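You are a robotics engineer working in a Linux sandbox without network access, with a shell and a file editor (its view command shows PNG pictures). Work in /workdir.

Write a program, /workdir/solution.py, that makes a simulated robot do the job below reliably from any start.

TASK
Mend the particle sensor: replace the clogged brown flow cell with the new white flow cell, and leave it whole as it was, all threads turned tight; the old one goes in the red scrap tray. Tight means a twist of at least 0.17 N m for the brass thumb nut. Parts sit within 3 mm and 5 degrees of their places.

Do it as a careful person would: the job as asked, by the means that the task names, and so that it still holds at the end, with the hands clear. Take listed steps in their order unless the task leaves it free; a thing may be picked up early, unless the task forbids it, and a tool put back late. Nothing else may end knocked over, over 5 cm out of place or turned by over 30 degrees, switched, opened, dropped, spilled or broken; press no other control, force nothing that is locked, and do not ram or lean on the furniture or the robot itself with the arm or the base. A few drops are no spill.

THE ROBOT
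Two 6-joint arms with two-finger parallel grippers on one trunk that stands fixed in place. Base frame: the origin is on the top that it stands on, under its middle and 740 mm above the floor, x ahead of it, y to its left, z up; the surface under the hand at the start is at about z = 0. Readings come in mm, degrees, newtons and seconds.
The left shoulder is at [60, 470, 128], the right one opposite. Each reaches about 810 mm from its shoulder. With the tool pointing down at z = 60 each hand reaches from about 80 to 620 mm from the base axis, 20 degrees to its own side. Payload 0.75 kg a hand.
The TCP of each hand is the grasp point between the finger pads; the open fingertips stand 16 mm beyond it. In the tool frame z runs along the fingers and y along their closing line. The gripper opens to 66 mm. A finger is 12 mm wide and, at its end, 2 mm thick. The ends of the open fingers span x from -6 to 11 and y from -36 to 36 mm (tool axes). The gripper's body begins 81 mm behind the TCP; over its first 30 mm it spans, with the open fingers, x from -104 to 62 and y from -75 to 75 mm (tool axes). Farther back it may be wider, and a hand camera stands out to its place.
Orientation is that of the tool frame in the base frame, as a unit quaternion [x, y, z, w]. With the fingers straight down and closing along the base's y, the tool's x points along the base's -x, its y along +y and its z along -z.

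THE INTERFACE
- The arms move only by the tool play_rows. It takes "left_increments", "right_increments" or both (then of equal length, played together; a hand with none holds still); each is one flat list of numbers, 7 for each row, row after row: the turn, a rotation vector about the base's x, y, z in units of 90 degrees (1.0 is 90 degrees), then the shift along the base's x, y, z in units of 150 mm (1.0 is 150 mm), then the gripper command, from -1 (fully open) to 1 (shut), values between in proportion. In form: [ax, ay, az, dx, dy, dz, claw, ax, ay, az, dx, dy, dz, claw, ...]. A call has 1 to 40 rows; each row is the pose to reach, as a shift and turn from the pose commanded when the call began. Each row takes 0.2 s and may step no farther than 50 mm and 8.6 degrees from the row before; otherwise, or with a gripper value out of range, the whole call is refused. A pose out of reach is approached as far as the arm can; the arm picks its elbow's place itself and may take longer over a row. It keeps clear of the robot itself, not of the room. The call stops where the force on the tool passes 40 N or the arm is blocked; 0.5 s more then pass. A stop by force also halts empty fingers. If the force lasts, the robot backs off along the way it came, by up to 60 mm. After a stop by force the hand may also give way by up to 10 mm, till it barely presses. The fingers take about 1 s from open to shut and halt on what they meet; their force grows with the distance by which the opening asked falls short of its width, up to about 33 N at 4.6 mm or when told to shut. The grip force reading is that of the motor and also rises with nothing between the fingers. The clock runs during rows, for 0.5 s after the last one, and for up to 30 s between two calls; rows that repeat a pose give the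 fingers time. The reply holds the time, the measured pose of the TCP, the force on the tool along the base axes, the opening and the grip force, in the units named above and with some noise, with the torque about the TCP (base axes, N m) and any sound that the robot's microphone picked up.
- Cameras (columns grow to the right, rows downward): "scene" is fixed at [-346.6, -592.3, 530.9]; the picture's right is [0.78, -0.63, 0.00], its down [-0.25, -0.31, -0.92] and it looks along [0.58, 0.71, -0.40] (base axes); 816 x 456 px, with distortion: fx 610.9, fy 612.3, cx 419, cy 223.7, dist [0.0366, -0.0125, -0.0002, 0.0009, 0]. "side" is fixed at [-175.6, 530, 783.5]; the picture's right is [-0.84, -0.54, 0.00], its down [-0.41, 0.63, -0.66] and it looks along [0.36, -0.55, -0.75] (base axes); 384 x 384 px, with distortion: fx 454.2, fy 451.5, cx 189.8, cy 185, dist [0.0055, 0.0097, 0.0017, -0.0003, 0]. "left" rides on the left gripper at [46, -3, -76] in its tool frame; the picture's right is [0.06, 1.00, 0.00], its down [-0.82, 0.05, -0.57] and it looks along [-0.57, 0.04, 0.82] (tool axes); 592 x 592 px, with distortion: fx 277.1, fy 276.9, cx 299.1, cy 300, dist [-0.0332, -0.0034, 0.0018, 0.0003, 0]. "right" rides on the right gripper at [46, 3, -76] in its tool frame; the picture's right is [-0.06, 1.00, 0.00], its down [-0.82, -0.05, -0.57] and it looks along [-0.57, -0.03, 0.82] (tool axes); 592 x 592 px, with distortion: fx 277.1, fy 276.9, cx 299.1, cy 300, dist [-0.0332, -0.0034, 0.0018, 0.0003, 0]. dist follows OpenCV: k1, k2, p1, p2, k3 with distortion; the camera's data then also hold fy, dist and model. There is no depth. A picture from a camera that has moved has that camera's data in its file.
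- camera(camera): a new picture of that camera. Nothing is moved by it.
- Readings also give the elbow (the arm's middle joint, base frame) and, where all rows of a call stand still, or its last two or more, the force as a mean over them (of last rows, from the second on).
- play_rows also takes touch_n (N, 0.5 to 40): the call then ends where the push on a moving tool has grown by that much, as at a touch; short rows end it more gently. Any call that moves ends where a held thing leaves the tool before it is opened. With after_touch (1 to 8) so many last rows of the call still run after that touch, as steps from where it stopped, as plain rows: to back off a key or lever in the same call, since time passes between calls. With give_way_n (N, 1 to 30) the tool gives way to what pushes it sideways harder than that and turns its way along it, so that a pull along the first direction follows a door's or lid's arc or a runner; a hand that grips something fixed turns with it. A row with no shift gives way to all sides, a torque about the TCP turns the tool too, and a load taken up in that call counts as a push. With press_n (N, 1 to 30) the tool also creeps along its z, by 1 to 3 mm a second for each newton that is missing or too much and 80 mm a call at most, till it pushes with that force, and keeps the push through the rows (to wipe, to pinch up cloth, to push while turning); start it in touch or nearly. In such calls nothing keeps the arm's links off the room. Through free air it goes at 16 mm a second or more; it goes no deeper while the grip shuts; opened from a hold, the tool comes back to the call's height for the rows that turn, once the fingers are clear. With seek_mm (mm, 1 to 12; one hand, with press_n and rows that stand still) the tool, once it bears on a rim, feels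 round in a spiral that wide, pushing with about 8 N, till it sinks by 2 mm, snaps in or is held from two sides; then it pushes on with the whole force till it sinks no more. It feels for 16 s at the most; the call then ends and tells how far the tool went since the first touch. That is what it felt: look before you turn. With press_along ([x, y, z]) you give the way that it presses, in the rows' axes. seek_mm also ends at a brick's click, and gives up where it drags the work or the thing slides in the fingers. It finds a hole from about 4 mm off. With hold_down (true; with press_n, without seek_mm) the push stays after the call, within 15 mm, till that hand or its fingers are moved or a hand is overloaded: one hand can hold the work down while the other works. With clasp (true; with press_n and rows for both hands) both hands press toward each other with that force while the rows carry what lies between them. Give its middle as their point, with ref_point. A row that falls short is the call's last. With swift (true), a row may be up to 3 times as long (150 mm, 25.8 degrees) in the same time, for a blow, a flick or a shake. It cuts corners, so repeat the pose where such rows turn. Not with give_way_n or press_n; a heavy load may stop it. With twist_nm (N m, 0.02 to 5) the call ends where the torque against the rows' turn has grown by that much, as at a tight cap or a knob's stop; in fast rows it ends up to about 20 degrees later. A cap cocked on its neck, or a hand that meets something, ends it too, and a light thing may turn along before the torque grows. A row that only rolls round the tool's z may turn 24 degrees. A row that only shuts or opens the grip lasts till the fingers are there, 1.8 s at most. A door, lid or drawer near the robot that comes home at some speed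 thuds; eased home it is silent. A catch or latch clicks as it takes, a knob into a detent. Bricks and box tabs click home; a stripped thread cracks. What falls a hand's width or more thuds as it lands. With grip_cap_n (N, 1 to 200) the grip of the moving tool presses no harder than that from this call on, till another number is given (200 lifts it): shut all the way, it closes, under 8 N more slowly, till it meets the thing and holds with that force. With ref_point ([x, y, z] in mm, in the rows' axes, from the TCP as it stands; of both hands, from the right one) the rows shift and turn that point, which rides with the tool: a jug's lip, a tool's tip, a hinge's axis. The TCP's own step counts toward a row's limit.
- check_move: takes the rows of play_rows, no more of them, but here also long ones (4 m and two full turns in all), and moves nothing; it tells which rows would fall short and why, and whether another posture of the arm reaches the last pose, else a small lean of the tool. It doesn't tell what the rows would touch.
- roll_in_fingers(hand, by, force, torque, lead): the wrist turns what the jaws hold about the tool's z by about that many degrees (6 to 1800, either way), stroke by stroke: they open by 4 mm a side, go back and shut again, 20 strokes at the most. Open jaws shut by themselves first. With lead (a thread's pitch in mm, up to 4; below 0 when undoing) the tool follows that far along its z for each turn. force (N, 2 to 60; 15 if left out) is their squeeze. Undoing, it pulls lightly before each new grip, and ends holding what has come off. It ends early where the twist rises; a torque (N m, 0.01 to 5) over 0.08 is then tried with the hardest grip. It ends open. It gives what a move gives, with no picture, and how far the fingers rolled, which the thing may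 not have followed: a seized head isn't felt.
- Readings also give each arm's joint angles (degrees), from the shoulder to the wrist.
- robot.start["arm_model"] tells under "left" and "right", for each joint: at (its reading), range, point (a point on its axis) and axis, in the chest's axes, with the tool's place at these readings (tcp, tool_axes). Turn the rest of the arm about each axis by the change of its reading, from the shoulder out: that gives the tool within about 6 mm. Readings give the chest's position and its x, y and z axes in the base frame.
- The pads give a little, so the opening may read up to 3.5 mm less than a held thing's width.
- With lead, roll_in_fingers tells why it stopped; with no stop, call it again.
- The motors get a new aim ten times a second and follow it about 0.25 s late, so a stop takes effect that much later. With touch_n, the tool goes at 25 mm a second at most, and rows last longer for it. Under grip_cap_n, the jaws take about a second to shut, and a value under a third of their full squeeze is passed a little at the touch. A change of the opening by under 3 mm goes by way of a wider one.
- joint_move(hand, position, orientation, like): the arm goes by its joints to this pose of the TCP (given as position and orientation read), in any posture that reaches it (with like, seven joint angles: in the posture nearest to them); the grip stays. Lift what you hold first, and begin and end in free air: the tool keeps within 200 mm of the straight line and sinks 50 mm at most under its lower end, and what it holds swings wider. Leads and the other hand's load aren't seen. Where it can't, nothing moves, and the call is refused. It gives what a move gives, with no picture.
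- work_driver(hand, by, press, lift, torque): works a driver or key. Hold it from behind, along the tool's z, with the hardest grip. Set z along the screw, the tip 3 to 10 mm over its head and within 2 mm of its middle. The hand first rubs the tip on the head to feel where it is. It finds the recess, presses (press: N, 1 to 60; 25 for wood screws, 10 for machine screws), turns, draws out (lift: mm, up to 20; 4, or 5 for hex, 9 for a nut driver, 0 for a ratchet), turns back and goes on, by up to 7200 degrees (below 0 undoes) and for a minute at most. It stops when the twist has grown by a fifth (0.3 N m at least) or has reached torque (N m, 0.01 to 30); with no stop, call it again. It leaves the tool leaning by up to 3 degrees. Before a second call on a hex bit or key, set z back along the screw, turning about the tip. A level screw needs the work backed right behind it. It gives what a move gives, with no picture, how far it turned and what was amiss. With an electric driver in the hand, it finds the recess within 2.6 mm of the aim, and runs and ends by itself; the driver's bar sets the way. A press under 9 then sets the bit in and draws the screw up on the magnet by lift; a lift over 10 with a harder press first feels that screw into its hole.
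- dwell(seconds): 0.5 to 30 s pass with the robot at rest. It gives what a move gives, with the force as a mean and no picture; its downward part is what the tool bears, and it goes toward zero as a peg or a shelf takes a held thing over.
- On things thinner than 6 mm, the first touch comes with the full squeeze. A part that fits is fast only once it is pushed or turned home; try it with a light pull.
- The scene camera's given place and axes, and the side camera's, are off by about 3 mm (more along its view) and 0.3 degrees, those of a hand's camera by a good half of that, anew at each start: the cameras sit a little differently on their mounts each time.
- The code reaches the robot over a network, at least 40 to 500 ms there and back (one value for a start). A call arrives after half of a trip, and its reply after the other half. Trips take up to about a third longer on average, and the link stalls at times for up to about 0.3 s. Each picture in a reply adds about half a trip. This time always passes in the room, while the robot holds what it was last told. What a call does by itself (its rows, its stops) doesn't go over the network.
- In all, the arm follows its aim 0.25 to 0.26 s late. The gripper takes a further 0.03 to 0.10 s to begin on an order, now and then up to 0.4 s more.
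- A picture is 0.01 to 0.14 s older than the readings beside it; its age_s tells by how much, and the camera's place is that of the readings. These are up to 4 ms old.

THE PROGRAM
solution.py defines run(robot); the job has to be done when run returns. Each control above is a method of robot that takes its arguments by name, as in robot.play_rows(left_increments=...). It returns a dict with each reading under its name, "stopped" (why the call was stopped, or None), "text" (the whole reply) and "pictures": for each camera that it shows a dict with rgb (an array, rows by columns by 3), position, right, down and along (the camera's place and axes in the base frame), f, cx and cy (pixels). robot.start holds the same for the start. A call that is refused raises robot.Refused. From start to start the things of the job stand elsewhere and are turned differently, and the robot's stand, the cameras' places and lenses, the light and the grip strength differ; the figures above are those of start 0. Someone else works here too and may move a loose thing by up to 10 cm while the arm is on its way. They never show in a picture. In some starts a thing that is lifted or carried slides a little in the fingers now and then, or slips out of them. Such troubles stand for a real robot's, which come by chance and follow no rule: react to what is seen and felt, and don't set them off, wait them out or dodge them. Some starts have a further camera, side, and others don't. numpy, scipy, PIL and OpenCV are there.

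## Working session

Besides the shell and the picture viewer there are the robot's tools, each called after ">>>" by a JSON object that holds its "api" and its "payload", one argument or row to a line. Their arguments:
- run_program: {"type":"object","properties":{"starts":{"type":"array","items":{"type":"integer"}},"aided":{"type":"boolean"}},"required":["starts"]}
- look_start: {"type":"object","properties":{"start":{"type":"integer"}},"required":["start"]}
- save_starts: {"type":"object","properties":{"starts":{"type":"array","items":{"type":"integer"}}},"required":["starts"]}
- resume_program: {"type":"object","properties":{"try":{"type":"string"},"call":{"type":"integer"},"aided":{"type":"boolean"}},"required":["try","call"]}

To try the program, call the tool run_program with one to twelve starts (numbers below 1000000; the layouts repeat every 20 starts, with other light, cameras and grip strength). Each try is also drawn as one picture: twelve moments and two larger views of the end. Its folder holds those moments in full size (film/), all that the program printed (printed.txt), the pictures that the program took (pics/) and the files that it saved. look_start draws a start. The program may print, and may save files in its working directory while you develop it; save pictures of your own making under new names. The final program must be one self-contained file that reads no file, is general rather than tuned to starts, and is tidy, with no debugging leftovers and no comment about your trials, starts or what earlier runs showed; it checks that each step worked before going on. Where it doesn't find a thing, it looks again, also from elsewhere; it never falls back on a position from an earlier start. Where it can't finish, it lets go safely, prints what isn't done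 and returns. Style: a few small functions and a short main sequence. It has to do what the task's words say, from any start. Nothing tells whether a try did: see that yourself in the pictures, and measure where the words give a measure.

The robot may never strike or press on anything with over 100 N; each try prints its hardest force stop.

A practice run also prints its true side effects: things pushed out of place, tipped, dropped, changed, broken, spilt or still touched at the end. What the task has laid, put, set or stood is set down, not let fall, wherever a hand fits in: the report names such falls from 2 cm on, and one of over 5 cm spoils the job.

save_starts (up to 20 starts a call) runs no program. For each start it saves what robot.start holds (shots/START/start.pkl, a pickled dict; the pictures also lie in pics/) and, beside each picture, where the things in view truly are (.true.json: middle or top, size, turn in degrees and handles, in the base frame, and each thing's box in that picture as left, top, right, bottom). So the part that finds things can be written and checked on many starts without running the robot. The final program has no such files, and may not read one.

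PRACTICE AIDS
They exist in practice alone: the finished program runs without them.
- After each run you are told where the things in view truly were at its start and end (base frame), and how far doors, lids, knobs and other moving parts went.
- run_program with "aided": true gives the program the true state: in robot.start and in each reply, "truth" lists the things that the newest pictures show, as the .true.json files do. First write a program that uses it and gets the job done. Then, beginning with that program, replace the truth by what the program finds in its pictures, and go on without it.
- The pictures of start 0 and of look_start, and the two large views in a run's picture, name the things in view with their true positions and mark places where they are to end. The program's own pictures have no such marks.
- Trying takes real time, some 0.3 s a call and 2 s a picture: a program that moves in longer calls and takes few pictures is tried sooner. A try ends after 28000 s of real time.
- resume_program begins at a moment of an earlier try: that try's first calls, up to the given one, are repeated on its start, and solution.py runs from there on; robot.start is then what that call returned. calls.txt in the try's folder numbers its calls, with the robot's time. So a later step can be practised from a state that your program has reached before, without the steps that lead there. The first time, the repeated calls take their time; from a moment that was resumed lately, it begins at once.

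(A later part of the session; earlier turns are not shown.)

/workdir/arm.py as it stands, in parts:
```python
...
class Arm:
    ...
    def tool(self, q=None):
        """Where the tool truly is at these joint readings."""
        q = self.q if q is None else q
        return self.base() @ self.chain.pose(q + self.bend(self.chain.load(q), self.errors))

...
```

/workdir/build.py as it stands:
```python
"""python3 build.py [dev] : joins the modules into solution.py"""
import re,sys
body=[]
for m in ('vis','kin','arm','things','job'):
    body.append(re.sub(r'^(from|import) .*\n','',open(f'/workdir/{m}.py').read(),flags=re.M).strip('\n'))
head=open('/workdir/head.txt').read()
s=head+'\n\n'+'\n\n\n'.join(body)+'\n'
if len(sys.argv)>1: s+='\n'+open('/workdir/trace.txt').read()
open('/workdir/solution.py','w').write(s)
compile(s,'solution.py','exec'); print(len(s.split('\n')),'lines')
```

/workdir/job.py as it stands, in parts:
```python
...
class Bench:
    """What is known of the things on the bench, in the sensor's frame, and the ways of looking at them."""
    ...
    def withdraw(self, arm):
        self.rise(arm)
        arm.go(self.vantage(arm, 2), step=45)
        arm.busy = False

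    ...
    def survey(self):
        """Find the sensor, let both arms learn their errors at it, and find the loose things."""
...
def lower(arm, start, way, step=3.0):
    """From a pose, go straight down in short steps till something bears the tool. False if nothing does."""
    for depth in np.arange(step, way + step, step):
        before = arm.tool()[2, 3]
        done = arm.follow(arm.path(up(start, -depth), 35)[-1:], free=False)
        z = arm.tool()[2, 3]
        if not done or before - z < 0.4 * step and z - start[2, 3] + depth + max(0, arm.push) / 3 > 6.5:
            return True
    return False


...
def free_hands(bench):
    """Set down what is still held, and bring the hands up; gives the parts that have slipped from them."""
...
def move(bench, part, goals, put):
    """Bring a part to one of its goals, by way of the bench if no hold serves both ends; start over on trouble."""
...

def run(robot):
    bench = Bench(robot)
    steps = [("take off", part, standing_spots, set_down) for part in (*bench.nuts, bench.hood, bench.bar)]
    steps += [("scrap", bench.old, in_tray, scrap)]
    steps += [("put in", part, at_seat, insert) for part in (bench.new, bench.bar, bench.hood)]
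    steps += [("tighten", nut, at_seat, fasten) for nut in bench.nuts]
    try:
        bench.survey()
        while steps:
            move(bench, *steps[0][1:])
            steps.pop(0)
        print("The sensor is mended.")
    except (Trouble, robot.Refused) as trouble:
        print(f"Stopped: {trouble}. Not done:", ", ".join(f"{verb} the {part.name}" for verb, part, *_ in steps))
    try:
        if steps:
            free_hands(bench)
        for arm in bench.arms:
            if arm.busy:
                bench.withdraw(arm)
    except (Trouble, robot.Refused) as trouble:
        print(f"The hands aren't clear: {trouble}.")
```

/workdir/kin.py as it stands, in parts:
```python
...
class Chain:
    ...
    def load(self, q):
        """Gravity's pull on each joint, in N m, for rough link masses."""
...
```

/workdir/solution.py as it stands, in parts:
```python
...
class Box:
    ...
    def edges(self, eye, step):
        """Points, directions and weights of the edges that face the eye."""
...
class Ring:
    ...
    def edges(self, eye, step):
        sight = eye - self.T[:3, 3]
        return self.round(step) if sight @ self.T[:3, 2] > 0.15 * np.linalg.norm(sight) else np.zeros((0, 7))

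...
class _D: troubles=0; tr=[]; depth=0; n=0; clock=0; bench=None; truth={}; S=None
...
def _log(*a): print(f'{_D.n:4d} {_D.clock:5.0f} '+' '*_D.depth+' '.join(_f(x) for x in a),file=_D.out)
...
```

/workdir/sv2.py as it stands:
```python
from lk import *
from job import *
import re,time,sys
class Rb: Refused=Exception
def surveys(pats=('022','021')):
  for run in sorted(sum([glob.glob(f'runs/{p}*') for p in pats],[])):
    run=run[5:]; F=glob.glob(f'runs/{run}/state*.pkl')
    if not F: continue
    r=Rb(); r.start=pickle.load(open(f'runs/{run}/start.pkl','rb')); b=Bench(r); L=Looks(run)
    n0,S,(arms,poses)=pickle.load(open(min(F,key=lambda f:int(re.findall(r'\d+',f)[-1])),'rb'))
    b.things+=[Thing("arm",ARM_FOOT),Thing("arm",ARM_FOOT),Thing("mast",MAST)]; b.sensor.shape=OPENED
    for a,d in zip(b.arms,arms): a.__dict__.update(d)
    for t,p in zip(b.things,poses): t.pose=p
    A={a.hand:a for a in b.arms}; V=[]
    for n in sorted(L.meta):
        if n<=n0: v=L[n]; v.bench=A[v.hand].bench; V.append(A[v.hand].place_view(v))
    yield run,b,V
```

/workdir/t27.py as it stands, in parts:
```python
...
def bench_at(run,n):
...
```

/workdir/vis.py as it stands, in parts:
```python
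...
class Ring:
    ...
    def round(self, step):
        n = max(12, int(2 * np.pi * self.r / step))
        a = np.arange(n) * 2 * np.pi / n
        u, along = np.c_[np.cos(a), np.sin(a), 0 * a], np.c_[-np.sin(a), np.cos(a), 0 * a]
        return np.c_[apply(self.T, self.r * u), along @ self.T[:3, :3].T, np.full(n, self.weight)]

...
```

```bash
cd /workdir; grep -v " go: " runs/029_start19/log.txt | cut -c1-200 | head -60
```

```text
   0     0 cwd /workdir/runs/029_start19 {}
 169   586 locate hood
 177   614  examine hood [-167. -100.1 40.6]
 185   642  examine: True hood [-143.2 -101.9 28.6 -2.4 -90. -2.4] [96.7 99.1 98.7] T[-173, -102]z0y-3t90
 185   642 move hood standing_spots set_down cpu 2.69
 185   642  plan: None
 185   642  plan: (R tool[32. 0. 29.]y170 lean90 [166.9 -203.6 27.9 -0.3 -90. -0.3])
 190   657  check: True hood [-143.9 -101.5 28.5 -2.3 -90. -2.3] 1.00 T[-173, -102]z0y-3t90
 192   660  check: True hood [-144.3 -101.1 28.6 -2.3 -90. -2.3] 0.40 T[-173, -102]z0y-3t90
 195   667  holding: True 56.40 58.00
 197   670  draw: tool[-173.2 -100.6 70.2]y87 [1.1 0.8 -5.2]
 198   670  regard: [-0.2 -0.2 -0.7 -0.1 -0.5 -0.2] [-144. -101.9 38.9 -2.2 -89.9 -2.5] [100. 100. 95.3 100. ] 56.40 T[-173, -103]z10y-3t90
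 198   670  set_down  R hood [166.9 -203.6 27.9 -0.3 -90. -0.3]
 202   681   regard: [-0.3 -0.2 -0.7 -0. -0.5 -0.1] tool[168.9 -204. 68.5]y-1 [100. 100. 100. 93.2] 56.40 T[141, -204]z42y-1t90
 209   694   lower: True tool[165.8 -203.5 25.9]y0 [-3.5 -1.8 15.9] T[138, -205]z0y0t90
 209   694   let_go  R hood [165.8 -203.5 25.9 -0.3 -90. -0.3]
 213   699    check: True hood tool[166. -204.9 26.9]y-0 1.00 T[138, -205]z0y0t90
 213   699  plan: None
 213   699  plan: (R tool[32. -32. 29.]y-0 lean90 [-206.3 -67.1 90. -0.4 -127.1 127.1])
 219   714  check: True hood [165.2 -203.2 26.9 0.4 -90.  0.4] 0.99 T[138, -205]z0y0t90
 221   717  check: True hood [165.3 -202.4 26.9 0.4 -90.  0.4] 0.97 T[138, -205]z0y0t90
 223   722  holding: True 57.50 58.00
 225   725  draw: tool[136.1 -236. 68.9]y91 [0.8 -0.7 -5.6]
 226   725  regard: [-0.2 0.3 0.3 0.3 -0.3 -0.2] tool[164.7 -203.6 36.8]y0 [88.6 88.6 81.4 57. ] 57.50 T[137, -206]z10y0t90
 226   725  set_down  R hood [-206.3 -67.1 90. -0.4 -127.1 127.1]
 230   740   regard: [0.4 -0. 4.3 0.7 2.9 -0.3] [-203.7 -69.9 128.8 2.9 125.9 -126.2] [12.9 67.7 71.1 77.2] 57.50 T[-205, -101]z35y248t89
 235   750   lower: True tool[-208.3 -68.1 92.7]y46 [-2.7 -3. 13.1] T[-209, -99]z0y183t89
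 235   750   let_go  R hood [-208.3 -68.1 92.7 -0.4 -127.1 127.1]
 239   755    check: True hood tool[-208.4 -68.8 92.5]y26 0.95 T[-209, -100]z0y0t90
 239   755  plan: (R tool[0. -65. 49.]y-90 lean45 [137.9 -203.4 0.  0.  0. -0.4])
 245   769  check: True hood tool[-207.4 -68. 92.5]y18 0.30 T[-209, -100]z0y0t90
 247   772  check: True hood tool[-207.9 -67.9 92.7]y27 0.33 T[-209, -100]z0y0t90
 249   776  holding: True 55.40 55.80
 251   780  draw: tool[-204.7 -119.2 162.1]y89 [0. 1.2 -5. ]
 252   780  regard: [-0.9 0.1 -1.3 -0.4 -1.1 0.5] tool[-204.1 -70.1 98.9]y-28 [96.7 96.7 96.7 96.7] 55.40 T[-205, -102]z6y225t90
 252   780  set_down  R hood [137.9 -203.4 0.  0.  0. -0.4]
 257   797   regard: [-1. 0.1 -1.4 -0.4 -1.1 0.4] [138.2 -204.4 38.4 -0.4 -0.1 0. ] [95.8 95.8 95.8 88.8] 55.40 T[140, -206]z40y0t1
 264   810   lower: True [138.9 -202.3 -1.9 0.4 0.1 -1.1] [-4.5 -0.2 14.5] T[140, -204]z0y-1t0
 264   810   let_go  R hood [138.9 -202.3 -1.9 0.  0. -0.4]
 268   815    check: True hood [138.1 -202.5 -1.  0.  0. -1.2] 0.99 T[140, -204]z0y-2t0
 268   815 END cpu 16.38
```

```bash
cd /workdir && cat > t44.py <<'EOF'
from t27 import *
np.set_printoptions(precision=1)
b=bench_at('026_start9',150); a=b.arms[0]
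F=pickle.load(open('runs/026_start9/fol.pkl','rb'))
for n,h,q0,path,free,k,lag,aim0,aim1,q1,r,f in F:
    if 156<=n<=166: print(n,h,'goal z %.1f'%a.tool(path[-1])[2,3],'z %.1f'%a.tool(q1)[2,3],f,r)
import glob
for d in sorted(glob.glob('runs/02[2-6]_start*')):
    try: F=pickle.load(open(d+'/fol.pkl','rb'))
    except Exception as e: continue
    P=[(round(f[2]),n) for n,h,q0,path,free,k,lag,aim0,aim1,q1,r,f in F if not free]
    Q=[(round(f[2]),n) for n,h,q0,path,free,k,lag,aim0,aim1,q1,r,f in F if free]
    print(d[5:],sorted(P)[-3:],sorted(Q)[-2:],end=' ; ')
EOF
python3 t44.py | tr -d ' ' | cut -c1-3000
```

```text
156leftgoalz35.1z34.6[-0.4,1.4,-2.1]True
157leftgoalz31.6z31.7[0.3,0.5,0.6]True
158leftgoalz28.6z29.2[-0.3,-1.7,2.1]True
159leftgoalz25.6z26.3[0.6,0.2,1.9]True
160leftgoalz22.6z23.1[-0.3,-0.5,1.3]True
161leftgoalz19.6z21.2[-1.1,2.4,15.2]True
162leftgoalz16.6z19.9[-0.9,3.4,19.8]True
163leftgoalz13.6z18.3[-1.0,5.3,22.8]True
164leftgoalz10.6z16.1[-1.3,3.8,27.6]True
166leftgoalz7.6z16.3[-0.1,2.9,-1.5]False
022_start21[(17,341),(20,214),(22,93)][(2,39),(2,76)];022_start22[(16,269),(19,235),(22,176)][(2,212),(2,488)];022_start23[(18,211),(20,99),(25,212)][(2,236),(3,15)];022_start24[(18,91),(21,204),(24,177)][(26,365),(30,366)];022_start31[(16,243),(18,181),(23,209)][(2,420),(3,315)];022_start32[(18,94),(18,243),(19,211)][(12,439),(16,440)];022_start33[(20,148),(20,177),(21,239)][(2,394),(2,402)];022_start35[(15,297),(16,330),(18,231)][(2,344),(2,352)];022_start36[(22,225),(24,256),(28,178)][(2,31),(3,246)];022_start37[(17,202),(19,233),(20,175)][(1,343),(2,305)];022_start38[(16,148),(16,436),(25,204)][(2,101),(2,418)];022_start39[(16,312),(24,179),(27,93)][(1,474),(3,3)];023_start1[(21,134),(24,282),(36,135)][(2,751),(2,818)];024_start10[(15,190),(22,101),(27,218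)][(2,311),(2,326)];024_start11[(10,154),(12,98),(19,155)][(2,299),(2,323)];024_start12[(19,100),(19,212),(20,184)][(2,341),(2,362)];024_start13[(2,97),(8,98),(18,99)][(2,219),(2,295)];024_start2[(-4,91),(-3,87),(-3,90)][(2,25),(2,194)];024_start3[(18,579),(22,220),(26,97)][(2,250),(3,15)];024_start4[(13,101),(19,162),(22,102)][(2,174),(2,367)];024_start5[(15,488),(16,106),(16,192)][(2,23),(2,241)];024_start6[(26,280),(29,215),(31,187)][(2,553),(3,3)];024_start8[(2,97),(2,98),(17,99)][(2,260),(3,205)];024_start9[][(1,26),(2,3)];025_start10[(17,224),(17,472),(17,514)][(2,371),(2,485)];025_start11[(18,221),(20,398),(26,250)][(5,215),(5,216)];025_start12[(18,108),(22,196),(23,227)][(2,272),(3,257)];025_start13[(19,100),(21,222),(23,193)][(2,527),(3,338)];025_start2[(2,157),(7,158),(11,159)][(2,25),(2,114)];025_start3[(9,259),(15,123),(24,124)][(2,7),(2,48)];025_start4[(2,159),(15,101),(16,160)][(2,5),(2,202)];025_start5[(15,492),(20,101),(21,349)][(3,23),(4,472)];025_start6[(20,101),(20,160),(24,216)][(2,479),(3,393)];025_start7[(16,505),(18,340),(19,278)][(2,513),(3,287)];025_start8[(3,106),(5,107),(18,108)][(2,235),(2,292)];025_start9[(18,187),(21,159),(21,253)][(1,222),(1,234)];026_start0[(23,277),(24,309),(27,249)][(2,548),(2,591)];026_start1[(16,353),(17,102),(20,224)][(1,649),(2,544)];026_start14[(18,149),(20,328),(22,385)][(2,462),(2,677)];026_start15[(16,591),(17,246),(22,278)][(2,395),(2,497)];026_start16[(18,427),(22,102),(22,287)][(2,264),(2,277)];026_start17[(18,405),(18,699),(19,435)][(2,808),(3,733)];026_start18[(16,131),(16,241),(20,214)][(2,303),(2,631)];026_start19[(36,608),(36,609),(38,610)][(27,605),(33,563)];026_start2[(-4,84),(-4,86),(-4,87)][(2,226),(2,253)];026_start3[(17,105),(21,256),(28,321)][(2,678),(2,679)];026_start4[(20,531),(22,338),(25,262)][(2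,646),(3,193)];026_start9[(21,99),(23,163),(28,164)][(2,749),(3,5)];
```

```bash
cd /workdir && python3 summ.py 022 330; grep -E "^ ?36[2-7] " runs/022_start24/log.txt | cut -c1-200; grep -E "^ ?4(3[6-9]|4[0-2]) " runs/022_start32/log.txt | cut -c1-200
```

```text
21 |th95 R |th225 L |ho359 R |ke413 R |br462 L~20 slid(-0,3,6) L~20 |wh520 R~20 |ke576 R |ho627 R |th679 R ok t.32 |th828 L ok t.34
22 |th92 R |th211 L |ho337 R |ke388 R |br434 L |wh489 R |ke545 R |ho596 R |th651 R ok t.30 |th795 L ok t.26
23 |th103 R |th253 R |ho383 R |ke436 R |br493 L~20 |wh560 R~20 |ke628 R |ho687 R |th750 R ok t.31 |th916 R L [447 the left arm can't reach [ 0. 36. 134.]] L [473 the left arm can't reach [ 0. 37. 134.]] L [498 the left arm can't reach [ -0. 37. 134.]] L [523 the left arm can't reach [ 0. 37. 134.]] L [547 the left arm can't reach [
24 |th91 R |th215 L |ho336 L |ke386 R |br433 L |wh490 R |ke552 R |ho607 L |th670 R FORCE367 [368 the right arm didn't get to [ 18. -192. 16.]: stopped in row 3 (right hand): the force on the tool passed its limit at 45 N (the readings are from after the stop); the commanded pose is now the measured one] R ok t.34 |th865 L ok t.33
31 |th100 R |th217 L |ho351 L |ke398 R |br447 L slid(1,0,5) L |wh505 R |ke558 R |ho609 L |th666 R ok t.31 |th810 L ok t.38
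32 |th93 R |th216 L |ho335 R |ke386 R |br437 L |wh493 R |ke544 R seek |ho604 R |th664 R ok t.32 |th810 L slid(4,-2,3) ok t.36
33 |th104 R |th243 L |ho380 L |ke438 L |br493 L |wh556 R slid(-0,-0,5) slid(-0,3,8) seek |ke639 L |ho709 L |th771 R [376 the thumb nut slipped from the fingers] [419 the thumb nut isn't to be seen]
35 |th95 R |th229 L |ho361 L |ke408 L |br454 L |wh505 R~20 |ke566 L |ho626 L |th680 R ok t.27 |th849 L ok t.33
36 |th99 R |th235 L |ho374 R |ke435 R [199 the keeper bar slipped from the fingers] R |br526 L |wh585 R slid(-2,5,-5) seek |ke664 R |ho724 R |th788 R ok t.32 |th959 L ok t.37
37 |th88 R |th212 L |ho329 R |ke381 L |br428 L |wh475 R |ke532 L |ho585 R |th640 R ok t.34 |th792 L ok t.29
38 |th100 R |th238 R |ho368 R |ke419 R |br472 L~20 |wh532 R slid(-2,1,5) seek |ke601 R |ho662 R |th721 R ok t.31 |th884 R ok t.31
39 |th91 R |th217 L |ho339 R |ke389 R |br432 L~20 |wh499 R |ke554 R |ho602 R |th651 R ok t.31 |th800 L ok t.36
 367   698  !!  stopped in row 3 (right hand): the force on the tool passed its limit at 45 N (the readings are from after the
 440   839  go: L tool[1.3 190.3 14.6]y-1 off [0.4 -1.3 4.1 -0.4 -0.2 0. ] 1
```

```bash
cd /workdir && cat kin.py && python3 - <<'EOF'
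s=open('job.py').read()
s=s.replace('''        z = arm.tool()[2, 3]
        if not done or before - z < 0.4 * step and z - start[2, 3] + depth + max(0, arm.push) / 3 > 6.5:
            return True
''','''        z = arm.tool()[2, 3]
        stalled = before - z < 0.4 * step and z - start[2, 3] + depth + max(0, arm.push) / 3 > 6.5
        if stalled or arm.push > 22 or not done:
            return True
''')
a=s.index('def run(robot):')
s=s[:a]+'''def clear_hands(bench):
    """Let go of whatever is still held, and take both hands away."""
    try:
        if any(arm.part or arm.opening == 0 for arm in bench.arms):
            free_hands(bench)
        for arm in bench.arms:
            if arm.busy:
                bench.withdraw(arm)
    except Exception as trouble:
        print(f"The hands aren't clear: {trouble}.")


def run(robot):
    bench = Bench(robot)
    steps = [("take off", part, standing_spots, set_down) for part in (*bench.nuts, bench.hood, bench.bar)]
    steps += [("scrap", bench.old, in_tray, scrap)]
    steps += [("put in", part, at_seat, insert) for part in (bench.new, bench.bar, bench.hood)]
    steps += [("tighten", nut, at_seat, fasten) for nut in bench.nuts]
    try:
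        bench.survey()
        while steps:
            move(bench, *steps[0][1:])
            steps.pop(0)
        print("The sensor is mended.")
    except Exception as trouble:
        print(f"Stopped: {trouble}. Not done:", ", ".join(f"{verb} the {part.name}" for verb, part, *_ in steps))
    clear_hands(bench)
'''
open('job.py','w').write(s)
open('head.txt','w').write('''"""Mend the particle sensor: open it, scrap the brown flow cell, put in the white one, and close it again.

Both hand cameras look for the things by their colours and measure them by fitting their edges. Each arm learns
its own errors from pictures of the sensor, so all poses are 4x4 matrices in the sensor's frame (mm, degrees).
Every part is moved by the same routine: plan an arm and a hold, look, grip, carry, put, and look again.
A step that goes wrong raises Trouble; the part is then sought afresh and the step is tried once more.
"""
import copy
import functools
import itertools

import cv2
import numpy as np
from scipy import ndimage
from scipy.optimize import least_squares
from scipy.spatial.transform import Rotation as Rot
''')
EOF
python3 build.py && python3 - <<'EOF'
import re,ast
s=open('/workdir/solution.py').read()
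t=ast.parse(s)
names=[n.name for n in ast.walk(t) if isinstance(n,(ast.FunctionDef,ast.ClassDef))]+[x.id for n in t.body if isinstance(n,ast.Assign) for x in n.targets if isinstance(x,ast.Name)]
names+=[n.attr for n in ast.walk(t) if isinstance(n,ast.Attribute) and isinstance(n.ctx,ast.Store)]
print([n for n in set(names) if len(re.findall(r'\b'+n+r'\b',s))<2])
print(max(map(len,s.split('\n'))), sum(len(l)>120 for l in s.split('\n')))
EOF
```

```text
from vis import *
USED = [0, 1, 3, 4, 5, 6]


class Chain:
    """Kinematics of one arm, from the model that the robot hands over."""

    def __init__(self, model, chest):
        self.at = np.array(model["at"])[USED]
        self.points = np.array(model["point"])[USED] + chest
        self.axes = np.array(model["axis"])[USED]
        self.axes /= np.linalg.norm(self.axes, axis=1, keepdims=True)
        self.limits = np.array(model["range"])[USED]
        self.home = frame(np.array(model["tcp"]) + chest)
        self.home[:3, :3] = Rot.from_matrix(np.array(model["tool_axes"]).T).as_matrix()
        self.spin = np.sign(self.axes[5] @ self.home[:3, 2])

    def solve(self, q):
        """Tool pose, Jacobian (per degree) and joint places at the angles q."""
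        turns = Rot.from_rotvec(self.axes * (q - self.at)[:, None], degrees=True).as_matrix()
        T, axes, points = np.eye(4), np.zeros((6, 3)), np.zeros((6, 3))
        for i in range(6):
            axes[i], points[i] = T[:3, :3] @ self.axes[i], apply(T, self.points[i])
            step = np.eye(4)
            step[:3, :3], step[:3, 3] = turns[i], self.points[i] - turns[i] @ self.points[i]
            T = T @ step
        T = T @ self.home
        return T, np.r_[np.radians(np.cross(axes, T[:3, 3] - points).T), axes.T], points

    def pose(self, q):
        return self.solve(q)[0]

    def angles(self, T, q):
        """Joint angles in the posture of q that give the pose T, or None."""
        x = self.pose(q)[:3, :3].T @ T[:3, 0]
        q = q + np.r_[np.zeros(5), self.spin * np.degrees(np.arctan2(x[1], x[0]))]
        for _ in range(25):
            now, J, _ = self.solve(q)
            miss = gap_between(T, now)
            if np.abs(miss).max() < 0.01:
                return np.r_[q[:5], (q[5] + 180) % 360 - 180]
            step = np.linalg.solve(J.T @ J + 1e-4 * np.eye(6), J.T @ miss)
            q = q + step / max(1, np.abs(step).max() / 20)
        return None

    def margin(self, q):
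        """Degrees left to the nearest end of a joint's range."""
        return min((q - self.limits[:, 0]).min(), (self.limits[:, 1] - q).min())

    def load(self, q):
        """Gravity's pull on each joint, in N m, for rough link masses."""
        T, J, points = self.solve(q)
        weights = [(1, (points[1] + points[2]) / 2, 0.8), (2, (points[2] + points[4]) / 2, 0.7),
                   (5, apply(T, [-10, 0, -115]), 0.75)]
        out = np.zeros(6)
        for last, place, kg in weights:
            arm = np.cross(place - points[:last + 1], [0, 0, -9.81e-3 * kg])
            out[:last + 1] += (arm * J[3:, :last + 1].T).sum(1)
        return out


def read_pose(reply, hand):
    T = frame(reply[hand + "_position"])
    T[:3, :3] = Rot.from_quat(reply[hand + "_orientation"]).as_matrix()
    return T


def read_angles(chain, reply, hand):
    """The joint readings, sharpened by the finer reading of the tool's place."""
    q = np.array(reply[hand + "_joint angles"], float)[USED]
    T, J, _ = chain.solve(q)
    w = 1 / np.array([0.1] * 3 + [0.06] * 3) ** 2
    return q + np.linalg.solve(J.T @ (J * w[:, None]) + np.eye(6) / 0.04 ** 2,
                               J.T @ (w * gap_between(read_pose(reply, hand), T)))
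1633 lines
['run']
128 8
```

```bash
cd /workdir && python3 - <<'EOF'
s=open('trace.txt').read()
s=s.replace("raise SystemError('dev clock cap')","raise KeyboardInterrupt('dev clock cap')")
s=s.replace('''            raise
        finally:
            if before''','''            raise
        except Exception as e:
            if not hasattr(e,'told'): e.told=1; _log('TROUBLE in',name,'BUG',repr(e)); traceback.print_exc(file=_D.out)
            raise
        finally:
            if before''')
open('trace.txt','w').write(s)
EOF
python3 build.py dev; cat drops.json; rm -rf runs/026_start*/film runs/02[789]_start*/pics; df -h /workdir | tail -1
```

```text
1759 lines
{}
/dev/vda        252G  2.9G   79G   4% /
```

>>> {"api": "run_program", "payload": {
  "starts": [40,41,42,43,44,45,46,47,48,49,50,51],
  "aided": true
}}

```text
start 40: the program ran to its end; ended at 938 s after 511 calls; force stops 0; side effects: none; picture: runs/030_start40/film.png
truly, at the start (base frame, mm): white flow cell middle [189.0, -207.0, 31.0], turned 20.0 degrees; blue sensor hood middle [195.0, 0.0, 59.0], turned -90.0 degrees; brass thumb nut middle [195.0, 74.0, 95.0], turned -90.0 degrees; brass thumb nut middle [195.0, -74.0, 95.0], turned -90.0 degrees; scrap top [139.0, 231.0, 4.0], turned -64.0 degrees; sensor leaflet middle [392.0, -135.0, 133.0], turned -92.0 degrees; red scrap tray middle [139.0, 231.0, 14.0], turned -64.0 degrees; sealed swab carton middle [555.0, 450.0, 28.0], turned -85.0 degrees
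truly, at the end (base frame, mm): white flow cell middle [195.0, 0.0, 49.0], turned 90.0 degrees; blue sensor hood middle [195.0, 0.0, 59.0], turned -90.0 degrees; brass thumb nut middle [195.0, 74.0, 95.0], turned 34.0 degrees; brass thumb nut middle [195.0, -74.0, 95.0], turned 33.0 degrees; clogged brown flow cell middle [132.0, 233.0, 35.0], turned -64.0 degrees; scrap top [139.0, 231.0, 4.0], turned -64.0 degrees; red scrap tray middle [139.0, 231.0, 14.0], turned -64.0 degrees; sensor leaflet middle [392.0, -135.0, 133.0], turned -92.0 degrees; sealed swab carton middle [555.0, 450.0, 28.0], turned -85.0 degrees
The sensor is mended.

start 41: the program ran to its end; ended at 1113 s after 506 calls; force stops 0; side effects: none; picture: runs/030_start41/film.png
truly, at the start (base frame, mm): white flow cell middle [152.0, -310.0, 31.0], turned -152.0 degrees; blue sensor hood middle [195.0, -100.0, 59.0], turned -90.0 degrees; brass thumb nut middle [195.0, -26.0, 95.0], turned -90.0 degrees; brass thumb nut middle [195.0, -174.0, 95.0], turned -90.0 degrees; scrap top [246.0, 187.0, 4.0], turned -86.0 degrees; sensor leaflet middle [450.0, -147.0, 133.0], turned -83.0 degrees; sealed swab carton middle [555.0, 350.0, 28.0], turned -85.0 degrees; red scrap tray middle [246.0, 187.0, 14.0], turned -86.0 degrees; sealed gasket carton middle [545.0, 790.0, 30.0], turned -96.0 degrees
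truly, at the end (base frame, mm): white flow cell middle [195.0, -100.0, 49.0], turned -90.0 degrees; blue sensor hood middle [194.0, -101.0, 59.0], turned -90.0 degrees; brass thumb nut middle [195.0, -26.0, 95.0], turned 12.0 degrees; brass thumb nut middle [195.0, -174.0, 95.0], turned 33.0 degrees; clogged brown flow cell middle [247.0, 177.0, 35.0], turned -55.0 degrees; scrap top [246.0, 187.0, 4.0], turned -86.0 degrees; red scrap tray middle [246.0, 187.0, 14.0], turned -86.0 degrees; sensor leaflet middle [450.0, -147.0, 133.0], turned -83.0 degrees; sealed swab carton middle [555.0, 350.0, 28.0], turned -85.0 degrees
The sensor is mended.

start 42: the program ran to its end; ended at 1023 s after 508 calls; force stops 0; side effects: none; picture: runs/030_start42/film.png
truly, at the start (base frame, mm): white flow cell middle [237.0, -207.0, 31.0], turned 85.0 degrees; blue sensor hood middle [245.0, -50.0, 59.0], turned -90.0 degrees; brass thumb nut middle [245.0, 24.0, 95.0], turned -90.0 degrees; brass thumb nut middle [245.0, -124.0, 95.0], turned -90.0 degrees; scrap top [126.0, 197.0, 4.0], turned -65.0 degrees; sensor leaflet middle [490.0, -4.0, 133.0], turned -92.0 degrees; red scrap tray middle [126.0, 197.0, 14.0], turned -65.0 degrees
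truly, at the end (base frame, mm): white flow cell middle [245.0, -50.0, 49.0], turned 90.0 degrees; blue sensor hood middle [245.0, -50.0, 59.0], turned -90.0 degrees; brass thumb nut middle [245.0, 24.0, 95.0], turned 13.0 degrees; brass thumb nut middle [245.0, -124.0, 95.0], turned 29.0 degrees; clogged brown flow cell middle [120.0, 201.0, 35.0], turned -66.0 degrees; scrap top [126.0, 197.0, 4.0], turned -65.0 degrees; red scrap tray middle [126.0, 197.0, 14.0], turned -65.0 degrees
The sensor is mended.

start 43: the program ran to its end; ended at 1131 s after 497 calls; force stops 0; side effects: none; picture: runs/030_start43/film.png
truly, at the start (base frame, mm): white flow cell middle [99.0, -118.0, 31.0], turned 162.0 degrees; blue sensor hood middle [295.0, -100.0, 59.0], turned -90.0 degrees; brass thumb nut middle [295.0, -26.0, 95.0], turned -90.0 degrees; brass thumb nut middle [295.0, -174.0, 95.0], turned -90.0 degrees; scrap top [312.0, 148.0, 4.0], turned -78.0 degrees; red scrap tray middle [312.0, 148.0, 14.0], turned -78.0 degrees; sensor leaflet middle [528.0, -118.0, 133.0], turned -94.0 degrees
truly, at the end (base frame, mm): white flow cell middle [295.0, -100.0, 49.0], turned 90.0 degrees; blue sensor hood middle [296.0, -100.0, 59.0], turned -90.0 degrees; brass thumb nut middle [295.0, -26.0, 95.0], turned 65.0 degrees; brass thumb nut middle [295.0, -174.0, 95.0], turned 12.0 degrees; clogged brown flow cell middle [310.0, 145.0, 35.0], turned -50.0 degrees; scrap top [312.0, 148.0, 4.0], turned -78.0 degrees; red scrap tray middle [312.0, 148.0, 14.0], turned -78.0 degrees
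The sensor is mended.

start 44: the program ran to its end; ended at 969 s after 509 calls; force stops 0; side effects: none; picture: runs/030_start44/film.png
truly, at the start (base frame, mm): white flow cell middle [38.0, -251.0, 31.0], turned 166.0 degrees; blue sensor hood middle [145.0, -50.0, 59.0], turned -90.0 degrees; brass thumb nut middle [145.0, 24.0, 95.0], turned -90.0 degrees; brass thumb nut middle [145.0, -124.0, 95.0], turned -90.0 degrees; scrap top [112.0, 286.0, 4.0], turned -70.0 degrees; sensor leaflet middle [394.0, -177.0, 133.0], turned -80.0 degrees; red scrap tray middle [112.0, 286.0, 14.0], turned -70.0 degrees
truly, at the end (base frame, mm): white flow cell middle [145.0, -50.0, 49.0], turned 90.0 degrees; blue sensor hood middle [145.0, -49.0, 59.0], turned -90.0 degrees; brass thumb nut middle [145.0, 24.0, 95.0], turned -147.0 degrees; brass thumb nut middle [145.0, -124.0, 95.0], turned 16.0 degrees; scrap top [112.0, 286.0, 4.0], turned -70.0 degrees; red scrap tray middle [112.0, 286.0, 14.0], turned -70.0 degrees; sensor leaflet middle [394.0, -177.0, 133.0], turned -80.0 degrees; sealed swab carton middle [505.0, 400.0, 28.0], turned -85.0 degrees
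The sensor is mended.

start 45: the program ran to its end; ended at 1012 s after 511 calls; force stops 0; side effects: none; picture: runs/030_start45/film.png
truly, at the start (base frame, mm): white flow cell middle [224.0, -309.0, 31.0], turned 141.0 degrees; blue sensor hood middle [245.0, -100.0, 59.0], turned -90.0 degrees; brass thumb nut middle [245.0, -26.0, 95.0], turned -90.0 degrees; brass thumb nut middle [245.0, -174.0, 95.0], turned -90.0 degrees; scrap top [131.0, 192.0, 4.0], turned -52.0 degrees; sealed swab carton middle [605.0, 350.0, 28.0], turned -85.0 degrees; sensor leaflet middle [558.0, -178.0, 133.0], turned -87.0 degrees; sealed gasket carton middle [595.0, 790.0, 30.0], turned -96.0 degrees
truly, at the end (base frame, mm): white flow cell middle [245.0, -100.0, 49.0], turned -90.0 degrees; red keeper bar middle [245.0, -100.0, 73.0], turned -90.0 degrees; blue sensor hood middle [246.0, -100.0, 59.0], turned -90.0 degrees; brass thumb nut middle [245.0, -26.0, 95.0], turned 17.0 degrees; brass thumb nut middle [245.0, -174.0, 95.0], turned 64.0 degrees; clogged brown flow cell middle [125.0, 184.0, 35.0], turned -55.0 degrees; scrap top [131.0, 192.0, 4.0], turned -52.0 degrees; red scrap tray middle [131.0, 192.0, 14.0], turned -52.0 degrees; sensor leaflet middle [558.0, -178.0, 133.0], turned -87.0 degrees
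The sensor is mended.

start 46: the program ran to its end; ended at 966 s after 497 calls; force stops 0; side effects: none; picture: runs/030_start46/film.png
truly, at the start (base frame, mm): white flow cell middle [82.0, -194.0, 31.0], turned -38.0 degrees; blue sensor hood middle [145.0, 0.0, 59.0], turned -90.0 degrees; brass thumb nut middle [145.0, 74.0, 95.0], turned -90.0 degrees; brass thumb nut middle [145.0, -74.0, 95.0], turned -90.0 degrees; scrap top [46.0, 259.0, 4.0], turned -116.0 degrees; sensor leaflet middle [354.0, -87.0, 133.0], turned -97.0 degrees; red scrap tray middle [46.0, 259.0, 14.0], turned -116.0 degrees; sealed swab carton middle [505.0, 450.0, 28.0], turned -85.0 degrees
truly, at the end (base frame, mm): white flow cell middle [145.0, 0.0, 49.0], turned -90.0 degrees; blue sensor hood middle [145.0, 0.0, 59.0], turned -90.0 degrees; brass thumb nut middle [145.0, 74.0, 95.0], turned 16.0 degrees; brass thumb nut middle [145.0, -74.0, 95.0], turned 24.0 degrees; clogged brown flow cell middle [39.0, 261.0, 35.0], turned -90.0 degrees; scrap top [46.0, 258.0, 4.0], turned -116.0 degrees; red scrap tray middle [46.0, 258.0, 14.0], turned -116.0 degrees; sensor leaflet middle [354.0, -87.0, 133.0], turned -97.0 degrees; sealed swab carton middle [505.0, 450.0, 28.0], turned -85.0 degrees
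The sensor is mended.

start 47: the program ran to its end; ended at 1196 s after 528 calls; force stops 0; side effects: none; picture: runs/030_start47/film.png
truly, at the start (base frame, mm): white flow cell middle [174.0, -282.0, 31.0], turned 31.0 degrees; blue sensor hood middle [245.0, 50.0, 59.0], turned -90.0 degrees; brass thumb nut middle [245.0, 124.0, 95.0], turned -90.0 degrees; brass thumb nut middle [245.0, -24.0, 95.0], turned -90.0 degrees; scrap top [253.0, 314.0, 4.0], turned -113.0 degrees; sensor leaflet middle [507.0, 63.0, 133.0], turned -80.0 degrees; red scrap tray middle [253.0, 314.0, 14.0], turned -113.0 degrees
truly, at the end (base frame, mm): white flow cell middle [245.0, 50.0, 49.0], turned 90.0 degrees; blue sensor hood middle [246.0, 49.0, 59.0], turned -90.0 degrees; brass thumb nut middle [245.0, 124.0, 95.0], turned 29.0 degrees; brass thumb nut middle [245.0, -24.0, 95.0], turned 31.0 degrees; clogged brown flow cell middle [248.0, 311.0, 35.0], turned -25.0 degrees; scrap top [253.0, 313.0, 4.0], turned -113.0 degrees; red scrap tray middle [253.0, 313.0, 14.0], turned -113.0 degrees
The sensor is mended.

start 48: the program ran to its end; ended at 1155 s after 570 calls; force stops 0; side effects: none; picture: runs/030_start48/film.png
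truly, at the start (base frame, mm): white flow cell middle [323.0, -52.0, 31.0], turned -30.0 degrees; blue sensor hood middle [195.0, 0.0, 59.0], turned -90.0 degrees; brass thumb nut middle [195.0, 74.0, 95.0], turned -90.0 degrees; brass thumb nut middle [195.0, -74.0, 95.0], turned -90.0 degrees; scrap top [106.0, 201.0, 4.0], turned -70.0 degrees; sensor leaflet middle [479.0, 61.0, 133.0], turned -92.0 degrees; red scrap tray middle [106.0, 201.0, 14.0], turned -70.0 degrees; sealed swab carton middle [555.0, 450.0, 28.0], turned -85.0 degrees
truly, at the end (base frame, mm): white flow cell middle [195.0, 0.0, 49.0], turned -90.0 degrees; blue sensor hood middle [195.0, 0.0, 59.0], turned -90.0 degrees; brass thumb nut middle [195.0, 74.0, 95.0], turned 0.0 degrees; brass thumb nut middle [195.0, -74.0, 95.0], turned 16.0 degrees; clogged brown flow cell middle [108.0, 200.0, 35.0], turned -75.0 degrees; scrap top [106.0, 201.0, 4.0], turned -70.0 degrees; red scrap tray middle [106.0, 201.0, 14.0], turned -70.0 degrees; sensor leaflet middle [479.0, 61.0, 133.0], turned -92.0 degrees; sealed swab carton middle [555.0, 450.0, 28.0], turned -85.0 degrees
the keeper bar slipped from the fingers; trying again
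the keeper bar slipped from the fingers; trying again
The sensor is mended.

start 49: the program ran to its end; ended at 1024 s after 527 calls; force stops 0; side effects: none; picture: runs/030_start49/film.png
truly, at the start (base frame, mm): white flow cell middle [160.0, -88.0, 31.0], turned 14.0 degrees; blue sensor hood middle [145.0, 50.0, 59.0], turned -90.0 degrees; brass thumb nut middle [145.0, 124.0, 95.0], turned -90.0 degrees; brass thumb nut middle [145.0, -24.0, 95.0], turned -90.0 degrees; scrap top [283.0, 350.0, 4.0], turned -128.0 degrees; red scrap tray middle [283.0, 350.0, 14.0], turned -128.0 degrees; sealed swab carton middle [505.0, 500.0, 28.0], turned -85.0 degrees
truly, at the end (base frame, mm): white flow cell middle [145.0, 50.0, 49.0], turned 90.0 degrees; blue sensor hood middle [146.0, 50.0, 59.0], turned -90.0 degrees; brass thumb nut middle [145.0, 124.0, 95.0], turned 5.0 degrees; brass thumb nut middle [145.0, -24.0, 95.0], turned 33.0 degrees; clogged brown flow cell middle [276.0, 346.0, 35.0], turned -39.0 degrees; scrap top [283.0, 350.0, 4.0], turned -128.0 degrees; red scrap tray middle [283.0, 350.0, 14.0], turned -128.0 degrees; sensor leaflet middle [337.0, -59.0, 133.0], turned -91.0 degrees; sealed swab carton middle [505.0, 500.0, 28.0], turned -85.0 degrees
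The sensor is mended.

start 50: the program ran to its end; ended at 1131 s after 511 calls; force stops 1, the hardest at 40 N; side effects: none; picture: runs/030_start50/film.png
truly, at the start (base frame, mm): white flow cell middle [158.0, 48.0, 31.0], turned -179.0 degrees; blue sensor hood middle [145.0, -100.0, 59.0], turned -90.0 degrees; brass thumb nut middle [145.0, -26.0, 95.0], turned -90.0 degrees; brass thumb nut middle [145.0, -174.0, 95.0], turned -90.0 degrees; scrap top [163.0, 195.0, 4.0], turned -74.0 degrees; sensor leaflet middle [436.0, -34.0, 133.0], turned -92.0 degrees; red scrap tray middle [163.0, 195.0, 14.0], turned -74.0 degrees; sealed swab carton middle [505.0, 350.0, 28.0], turned -85.0 degrees
truly, at the end (base frame, mm): white flow cell middle [145.0, -100.0, 49.0], turned -90.0 degrees; red keeper bar middle [145.0, -100.0, 73.0], turned -90.0 degrees; blue sensor hood middle [145.0, -99.0, 59.0], turned -90.0 degrees; brass thumb nut middle [145.0, -26.0, 95.0], turned 6.0 degrees; brass thumb nut middle [145.0, -174.0, 95.0], turned 31.0 degrees; clogged brown flow cell middle [162.0, 183.0, 35.0], turned -71.0 degrees; scrap top [163.0, 195.0, 4.0], turned -74.0 degrees; red scrap tray middle [163.0, 195.0, 14.0], turned -74.0 degrees; sealed swab carton middle [505.0, 350.0, 28.0], turned -85.0 degrees; sensor leaflet middle [436.0, -34.0, 133.0], turned -92.0 degrees
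The sensor is mended.

start 51: the program did not end by itself; ended at 1029 s after 567 calls; force stops 0; side effects: none; picture: runs/030_start51/film.png
truly, at the start (base frame, mm): white flow cell middle [150.0, -211.0, 31.0], turned -123.0 degrees; blue sensor hood middle [145.0, -50.0, 59.0], turned -90.0 degrees; brass thumb nut middle [145.0, 24.0, 95.0], turned -90.0 degrees; brass thumb nut middle [145.0, -124.0, 95.0], turned -90.0 degrees; scrap top [139.0, 170.0, 4.0], turned -98.0 degrees; sensor leaflet middle [389.0, -147.0, 133.0], turned -98.0 degrees; red scrap tray middle [139.0, 170.0, 14.0], turned -98.0 degrees; sealed swab carton middle [505.0, 400.0, 28.0], turned -85.0 degrees
truly, at the end (base frame, mm): white flow cell middle [145.0, -50.0, 49.0], turned -90.0 degrees; blue sensor hood middle [145.0, -49.0, 59.0], turned -90.0 degrees; brass thumb nut middle [21.0, -109.0, 8.0], turned -156.0 degrees; brass thumb nut middle [145.0, -124.0, 95.0], turned 27.0 degrees; clogged brown flow cell middle [131.0, 172.0, 35.0], turned -70.0 degrees; scrap top [138.0, 170.0, 4.0], turned -99.0 degrees; red scrap tray middle [138.0, 170.0, 14.0], turned -99.0 degrees; sensor leaflet middle [389.0, -148.0, 133.0], turned -98.0 degrees; sealed swab carton middle [505.0, 400.0, 28.0], turned -85.0 degrees
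the thumb nut slipped from the fingers; trying again
the right arm didn't get to [-126.  -56.  140.]: None; trying again
the right arm didn't get to [-126.  -56.  140.]: None; trying again
the right arm didn't get to [-126.  -56.  140.]: None; trying again
the right arm didn't get to [-126.  -56.  140.]: None; trying again
the right arm didn't get to [-126.  -56.  140.]: None; trying again
Traceback (most recent call last):
  File "solution.py", line 1756, in run
    try: _run(_Robot(robot)) if robot.start.get('clock',0)<1 else _resume(robot)
         ~~~~^^^^^^^^^^^^^^^
  File "solution.py", line 1627, in run
    move(bench, *steps[0][1:])
    ~~~~^^^^^^^^^^^^^^^^^^^^^^
  File "solution.py", line 1670, in g
    try: r=f(*a,**k)
           ~^^^^^^^^
  File "solution.py", line 1586, in move
    for lost in free_hands(bench) if troubled else ():
                ~~~~~~~~~~^^^^^^^
  File "solution.py", line 1670, in g
    try: r=f(*a,**k)
           ~^^^^^^^^
  File "solution.py", line 1575, in free_hands
    arm.settle()
    ~~~~~~~~~~^^
  File "solution.py", line 624, in settle
    self.take(self.robot.joint_move(hand=self.hand, position=self.aim[:3, 3].tolist(),
              ~~~~~~~~~~~~~~~~~~~~~^^^^^^^^^^^^^^^^^^^^^^^^^^^^^^^^^^^^^^^^^^^^^^^^^^^
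  File "solution.py", line 1644, in g
    if _D.clock>2400 or _D.troubles>5: raise KeyboardInterrupt('dev clock cap')
                                       ^^^^^^^^^^^^^^^^^^^^^^^^^^^^^^^^^^^^^^^^
KeyboardInterrupt: dev clock cap
```

```bash
cd /workdir; python3 summ.py 030 500
```

```text
40 |th103 R |th228 L |ho348 L |ke394 L |br438 L slid(0,-0,-9) L |wh482 R |ke532 L |ho584 L |th633 R ok t.29 |th778 L ok t.28
41 |th124 R |th271 R |ho414 R |ke470 R |br524 L~20 |wh588 R |ke656 R |ho716 R |th772 R ok t.33 |th944 R ok t.32
42 |th112 R |th244 L |ho374 R |ke426 R |br471 L |wh526 R |ke586 R |ho637 R |th693 R ok t.32 |th846 L ok t.32
43 |th127 R |th267 R |ho401 R |ke456 R |br513 L~20 |wh579 R |ke651 R |ho710 R |th769 R ok t.28 |th947 R ok t.31
44 |th104 R |th225 L |ho355 L |ke404 R |br449 L |wh506 R |ke561 R |ho608 L |th660 R ok t.33 |th811 L ok t.28
45 |th108 R slid(-3,5,-2) |th246 R |ho374 R |ke420 R |br463 L~20 |wh519 R |ke584 R |ho638 R |th691 R ok t.32 |th851 R ok t.35
46 |th107 R |th229 L |ho354 L |ke402 L |br446 L |wh495 R |ke551 L |ho605 L |th656 R ok t.33 |th810 L ok t.26
47 xF xT |th198 R |th334 L |ho478 L |ke530 R |br590 L |wh654 R~20 |ke725 R |ho781 L |th845 R ok t.29 |th1015 L ok t.33
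48 |th109 R |th236 L |ho360 R |ke411 L [208 the keeper bar slipped from the fingers] loc xT L [240 the keeper bar slipped from the fingers] loc xT L |br630 L slid(-1,11,4) |wh679 R |ke735 L |ho788 R |th842 R ok t.30 |th996 L ok t.32
49 |th106 R |th228 L |ho352 L |ke397 L |br444 L |wh494 R |ke559 L |ho611 L |th658 R ok t.29 |th805 L loc xT L ok t.34
50 |th126 R |th270 R |ho399 R |ke455 R |br504 L~20 |wh570 R |ke636 R |ho699 R |th762 R ok t.28 |th934 R FORCE464 seek ok t.28
51 |th103 R |th219 L |ho348 L |ke394 L |br437 L |wh480 R |ke531 L |ho590 L |th634 R ok t.29 |th775 L [458 the thumb nut slipped from the fingers] loc xT L~90 slid(-5,7,-3) slid(-4,5,-3) R~45 R [542 the right arm didn't get to [-126. -56. 140.]: None] R [548 the right arm didn't get to [-126. -56. 140.]: None] R [554 the right arm didn't get to [-126. -56. 140.]: None] R [560 the right arm didn't get to [-126. -56. 140.]: None] R [566 the right arm didn't get to [-126. -56. 140.]: None]
```

```bash
cd /workdir && awk '$1>=450 && $1<=549' runs/030_start51/log.txt | grep -v -E "sighted|regrip|holding" | cut -c1-230 | tail -48; echo; awk '$1>=455 && $1<=470' runs/030_start50/log.txt | grep -v sighted | cut -c1-200
```

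```text
 484   886  go: L tool[53.9 174.7 48.7]y166 off [-1.5 1.5 -1. 0.1 0.1 -0. ] 1.50
 485   886  check: True thumb [47.6 166. 13.4 -58.7 75.4 58.7] 0.83 T[50, 174]z-4y76t90 T[0, -74]z88y117t0
 487   890  go: L tool[54.1 174.7 24.7]y166 off [-0.8 0.9 -0.7 0.1 0.3 0. ] 1
 490   894  draw: tool[54.7 173.8 35.5]y166 [0.4 -0.6 -4.1]
 491   894  regard: [-5. -2. 6.8 -0.1 -2.9 0. ] [41.4 169. 19.8 -57. 77.3 61.2] [40.9 78.9 71.3 62.8] 14.70 T[52, 176]z7y76t90 T[0, -74]z88y117t0
 491   894  set_down  L thumb [118.5 156.6 11.9 70.2 68.7 -70.2]
 492   896   go: L tool[54.7 173.8 142.4]y166 off [0.8 -1.2 -1.2 0.1 -0.1 0.1] 
 494   907   go: L tool[107.4 148.8 142.4]y-1 off [-1.3 0.2 1.3 -0.6 0.1 -0.1] 
 495   909   go: L tool[107.4 148.8 68.3]y-1 off [1.3 -1. 1.7 -0.2 -0.1 -0.1] 
 496   909   regard: [-3.5 -1.9 5. -0. -2.9 -0. ] [117.8 155.7 54.9 70.2 68.4 -70.3] [75.9 71. 60.4 74.8] 14.70 T[111, 148]z42y269t90 T[0, -74]z88y117t0
 497   912   go: L tool[109.4 148.7 37.9]y-1 off [-0.2 1.1 1. 0. 0.1 0.2] 2
 504   921   lower: True [119.5 155.3 8.7 70. 67.8 -70. ] [-1.9 1.7 15.8] T[113, 149]z-4y268t90 T[0, -74]z88y117t0
 504   921   let_go  L thumb [119.5 155.3 8.7 70.2 68.7 -70.2]
 507   926    go: L tool[109.7 148.5 69. ]y-1 off [-0.9 1.5 -1.9 0.2 0.1 -0.1] 
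 508   926    check: True thumb tool[125.9 155.8 10.9]y-92 0.80 T[123, 148]z-4y89t90 T[0, -74]z88y117t0
 508   926  plan: None
 508   926  plan: (R tool[-10.7 0. 18.5]y180 lean45 [-126.3 -58.1 0.  0.  0. 43.7])
 511   941  go: L tool[108.8 150. 140.1]y-1 off [0.3 -0.1 -0.3 -0. -0.1 0.2] 
 512   945  go: L tool[23.7 393.7 250. ]y-61 off [-0.5 -2.1 0.3 0.1 0.2 -0.2] 
 513   951  go: R tool[125.3 137.4 140.1]y88 off [-2.3 0.9 0.1 -0.2 0.1 0.3] 
 514   953  go: R tool[125.3 137.4 71.6]y88 off [1. -1.1 -1.1 0. 0.1 -0.1] 
 515   953  check: True thumb tool[121.7 158.5 10.9]y-91 0.70 T[123, 148]z-4y89t90 T[0, -74]z88y117t0
 516   955  go: R tool[121.4 140. 45.6]y89 off [-0.8 0.7 1.3 0. 0.1 -0. ] 1.50
 517   955  check: True thumb [120.9 158.6 11. 66.7 70.9 -66.7] 0.70 T[123, 148]z-4y89t90 T[0, -74]z88y117t0
 519   959  go: R tool[122. 140.2 21.6]y93 off [0.9 0.3 0. 0. 0.1 -0.4] 1
 522   963  draw: tool[122.6 138.3 31.7]y93 [0.4 1.5 -4.4]
 523   963  regard: [-0.8 -0.1 -1.7 -0. -2. -0. ] tool[121.6 156.4 23.3]y-87 [31.2 86.9 73.5 88.6] 23.50 T[123, 147]z7y95t89 T[0, -74]z88y117t0
 523   963  set_down  R thumb [-126.3 -58.1 0.  0.  0. 43.7]
 524   966   go: R tool[122.6 138.3 134.9]y93 off [0.9 -1.1 -1.3 -0.2 0.1 -0.1] 
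 525   974   go: R tool[-132.7 -64.3 134.9]y-136 off [-0.8 -2.7 -2.5 -0.2 0.5 -0.4] 
 526   976   go: R tool[-132.7 -64.3 58. ]y-136 off [-3.5 1.3 1. -0.1 0.5 0.4] 
 527   976   regard: [-1.5 -0.2 -0.7 -0. -2. -0. ] [-130. -56.6 39.8 0.  0.5 44.1] [89.9 89.9 92.9 83.9] 23.50 T[-129, -60]z40y-66t2 T[0, -74]z88y117t0
 528   978   go: R tool[-132.8 -64.5 30.1]y-136 off [0.8 0.7 0.8 -0.1 0.1 0.1] 2
 533   985   lower: True [-126.5 -54.9 -0.1 0.7 -0.1 44.1] [-1.3 -2.3 10.7] T[-125, -59]z0y-66t2 T[0, -74]z88y117t0
 533   985   let_go  R thumb [-126.5 -54.9 -0.1 0.  0. 43.7]
 536   989    go: R tool[-132.7 -61.8 63.9]y-136 off [-0.5 -0.6 -0.3 0.2 0.3 -0.2] 
 537   989    check: True thumb [-125.5 -55.7 -0.2 -0.  0. 43.8] 0.92 T[-124, -59]z0y-66t0 T[0, -74]z88y117t0
 537   989  plan: (R tool[0. 0. 20.5]y-90 lean0 [0. 74. 88. 0. 0. 180.])
 540   994  go: R tool[-133.4 -62.4 140.1]y-136 off [2.8 -1.5 0.3 -0.2 -0.1 -0.5] 
 541  1000  !! right hand out of reach, approached as far as the arm can: row 28 (row 28: the arm would meet the robot's body; short by 1.0 mm and 6.0 degrees)
 542  1001  !! right hand out of reach, approached as far as the arm can: row 1 (row 1: the arm would meet the robot's body; short by 0.0 mm and 6.0 degrees)
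 542  1001  TROUBLE in go the right arm didn't get to [-126.  -56.  140.]: None
 542  1001  free_hands 
 545  1004   go: R tool[-129.8 -59.8 140.1]y96 off [0.1 -0.3 -0.2 -0.1 -0. -0. ] 
 545  1004  plan: (R tool[0. 0. 20.5]y-90 lean0 [0. 74. 88. 0. 0. 180.])
 548  1008  !! right hand out of reach, approached as far as the arm can: row 4 (row 4: the arm would meet the robot's body; short by 1.0 mm and 5.0 degrees)
 548  1008  TROUBLE in go the right arm didn't get to [-126.  -56.  140.]: None
 548  1008  free_hands 

 455   986    go: R tool[0.2 37.5 108.5]y-122 off [-0.5 0.1 -0.6 -0. 0.2 -0. ] 1
 457   987    pinpoint: [-0.3 38. 88. 0. 0. 148. ] 0.81 23.00 T[0, 38]z88y135t0 T[0, -74]z88y121t0
 458   990    go: R tool[-0.3 37.7 123. ]y-122 off [0.5 -0.5 -1.9 -0.1 -0.1 0.1] 
 459   993   go: R tool[0. 73.7 122. ]y-122 off [1.5 0.3 -0.2 -0.2 -0.1 -0.1] 
 462   998   go: R tool[0. 73.7 118.5]y-122 off [-0.7 0. 0.6 0. 0.1 -0. ] 0.70
 464  1001   !!  stopped in row 2 (right hand): the force on the tool passed its limit at 40 N (the readings are from after the
 465  1002   lower: True [-0.9 73.9 95.3 0. -0.1 148.2] [0. 2.1 -0.7] T[0, 74]z95y135t1 T[0, -74]z88y121t0
 468  1022   seek: [0. 74.4 92.9 -0.6 -0.5 145.9] [0. -0.5 -3.6] T[0, 74]z94y132t0 T[0, -74]z88y121t0
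```

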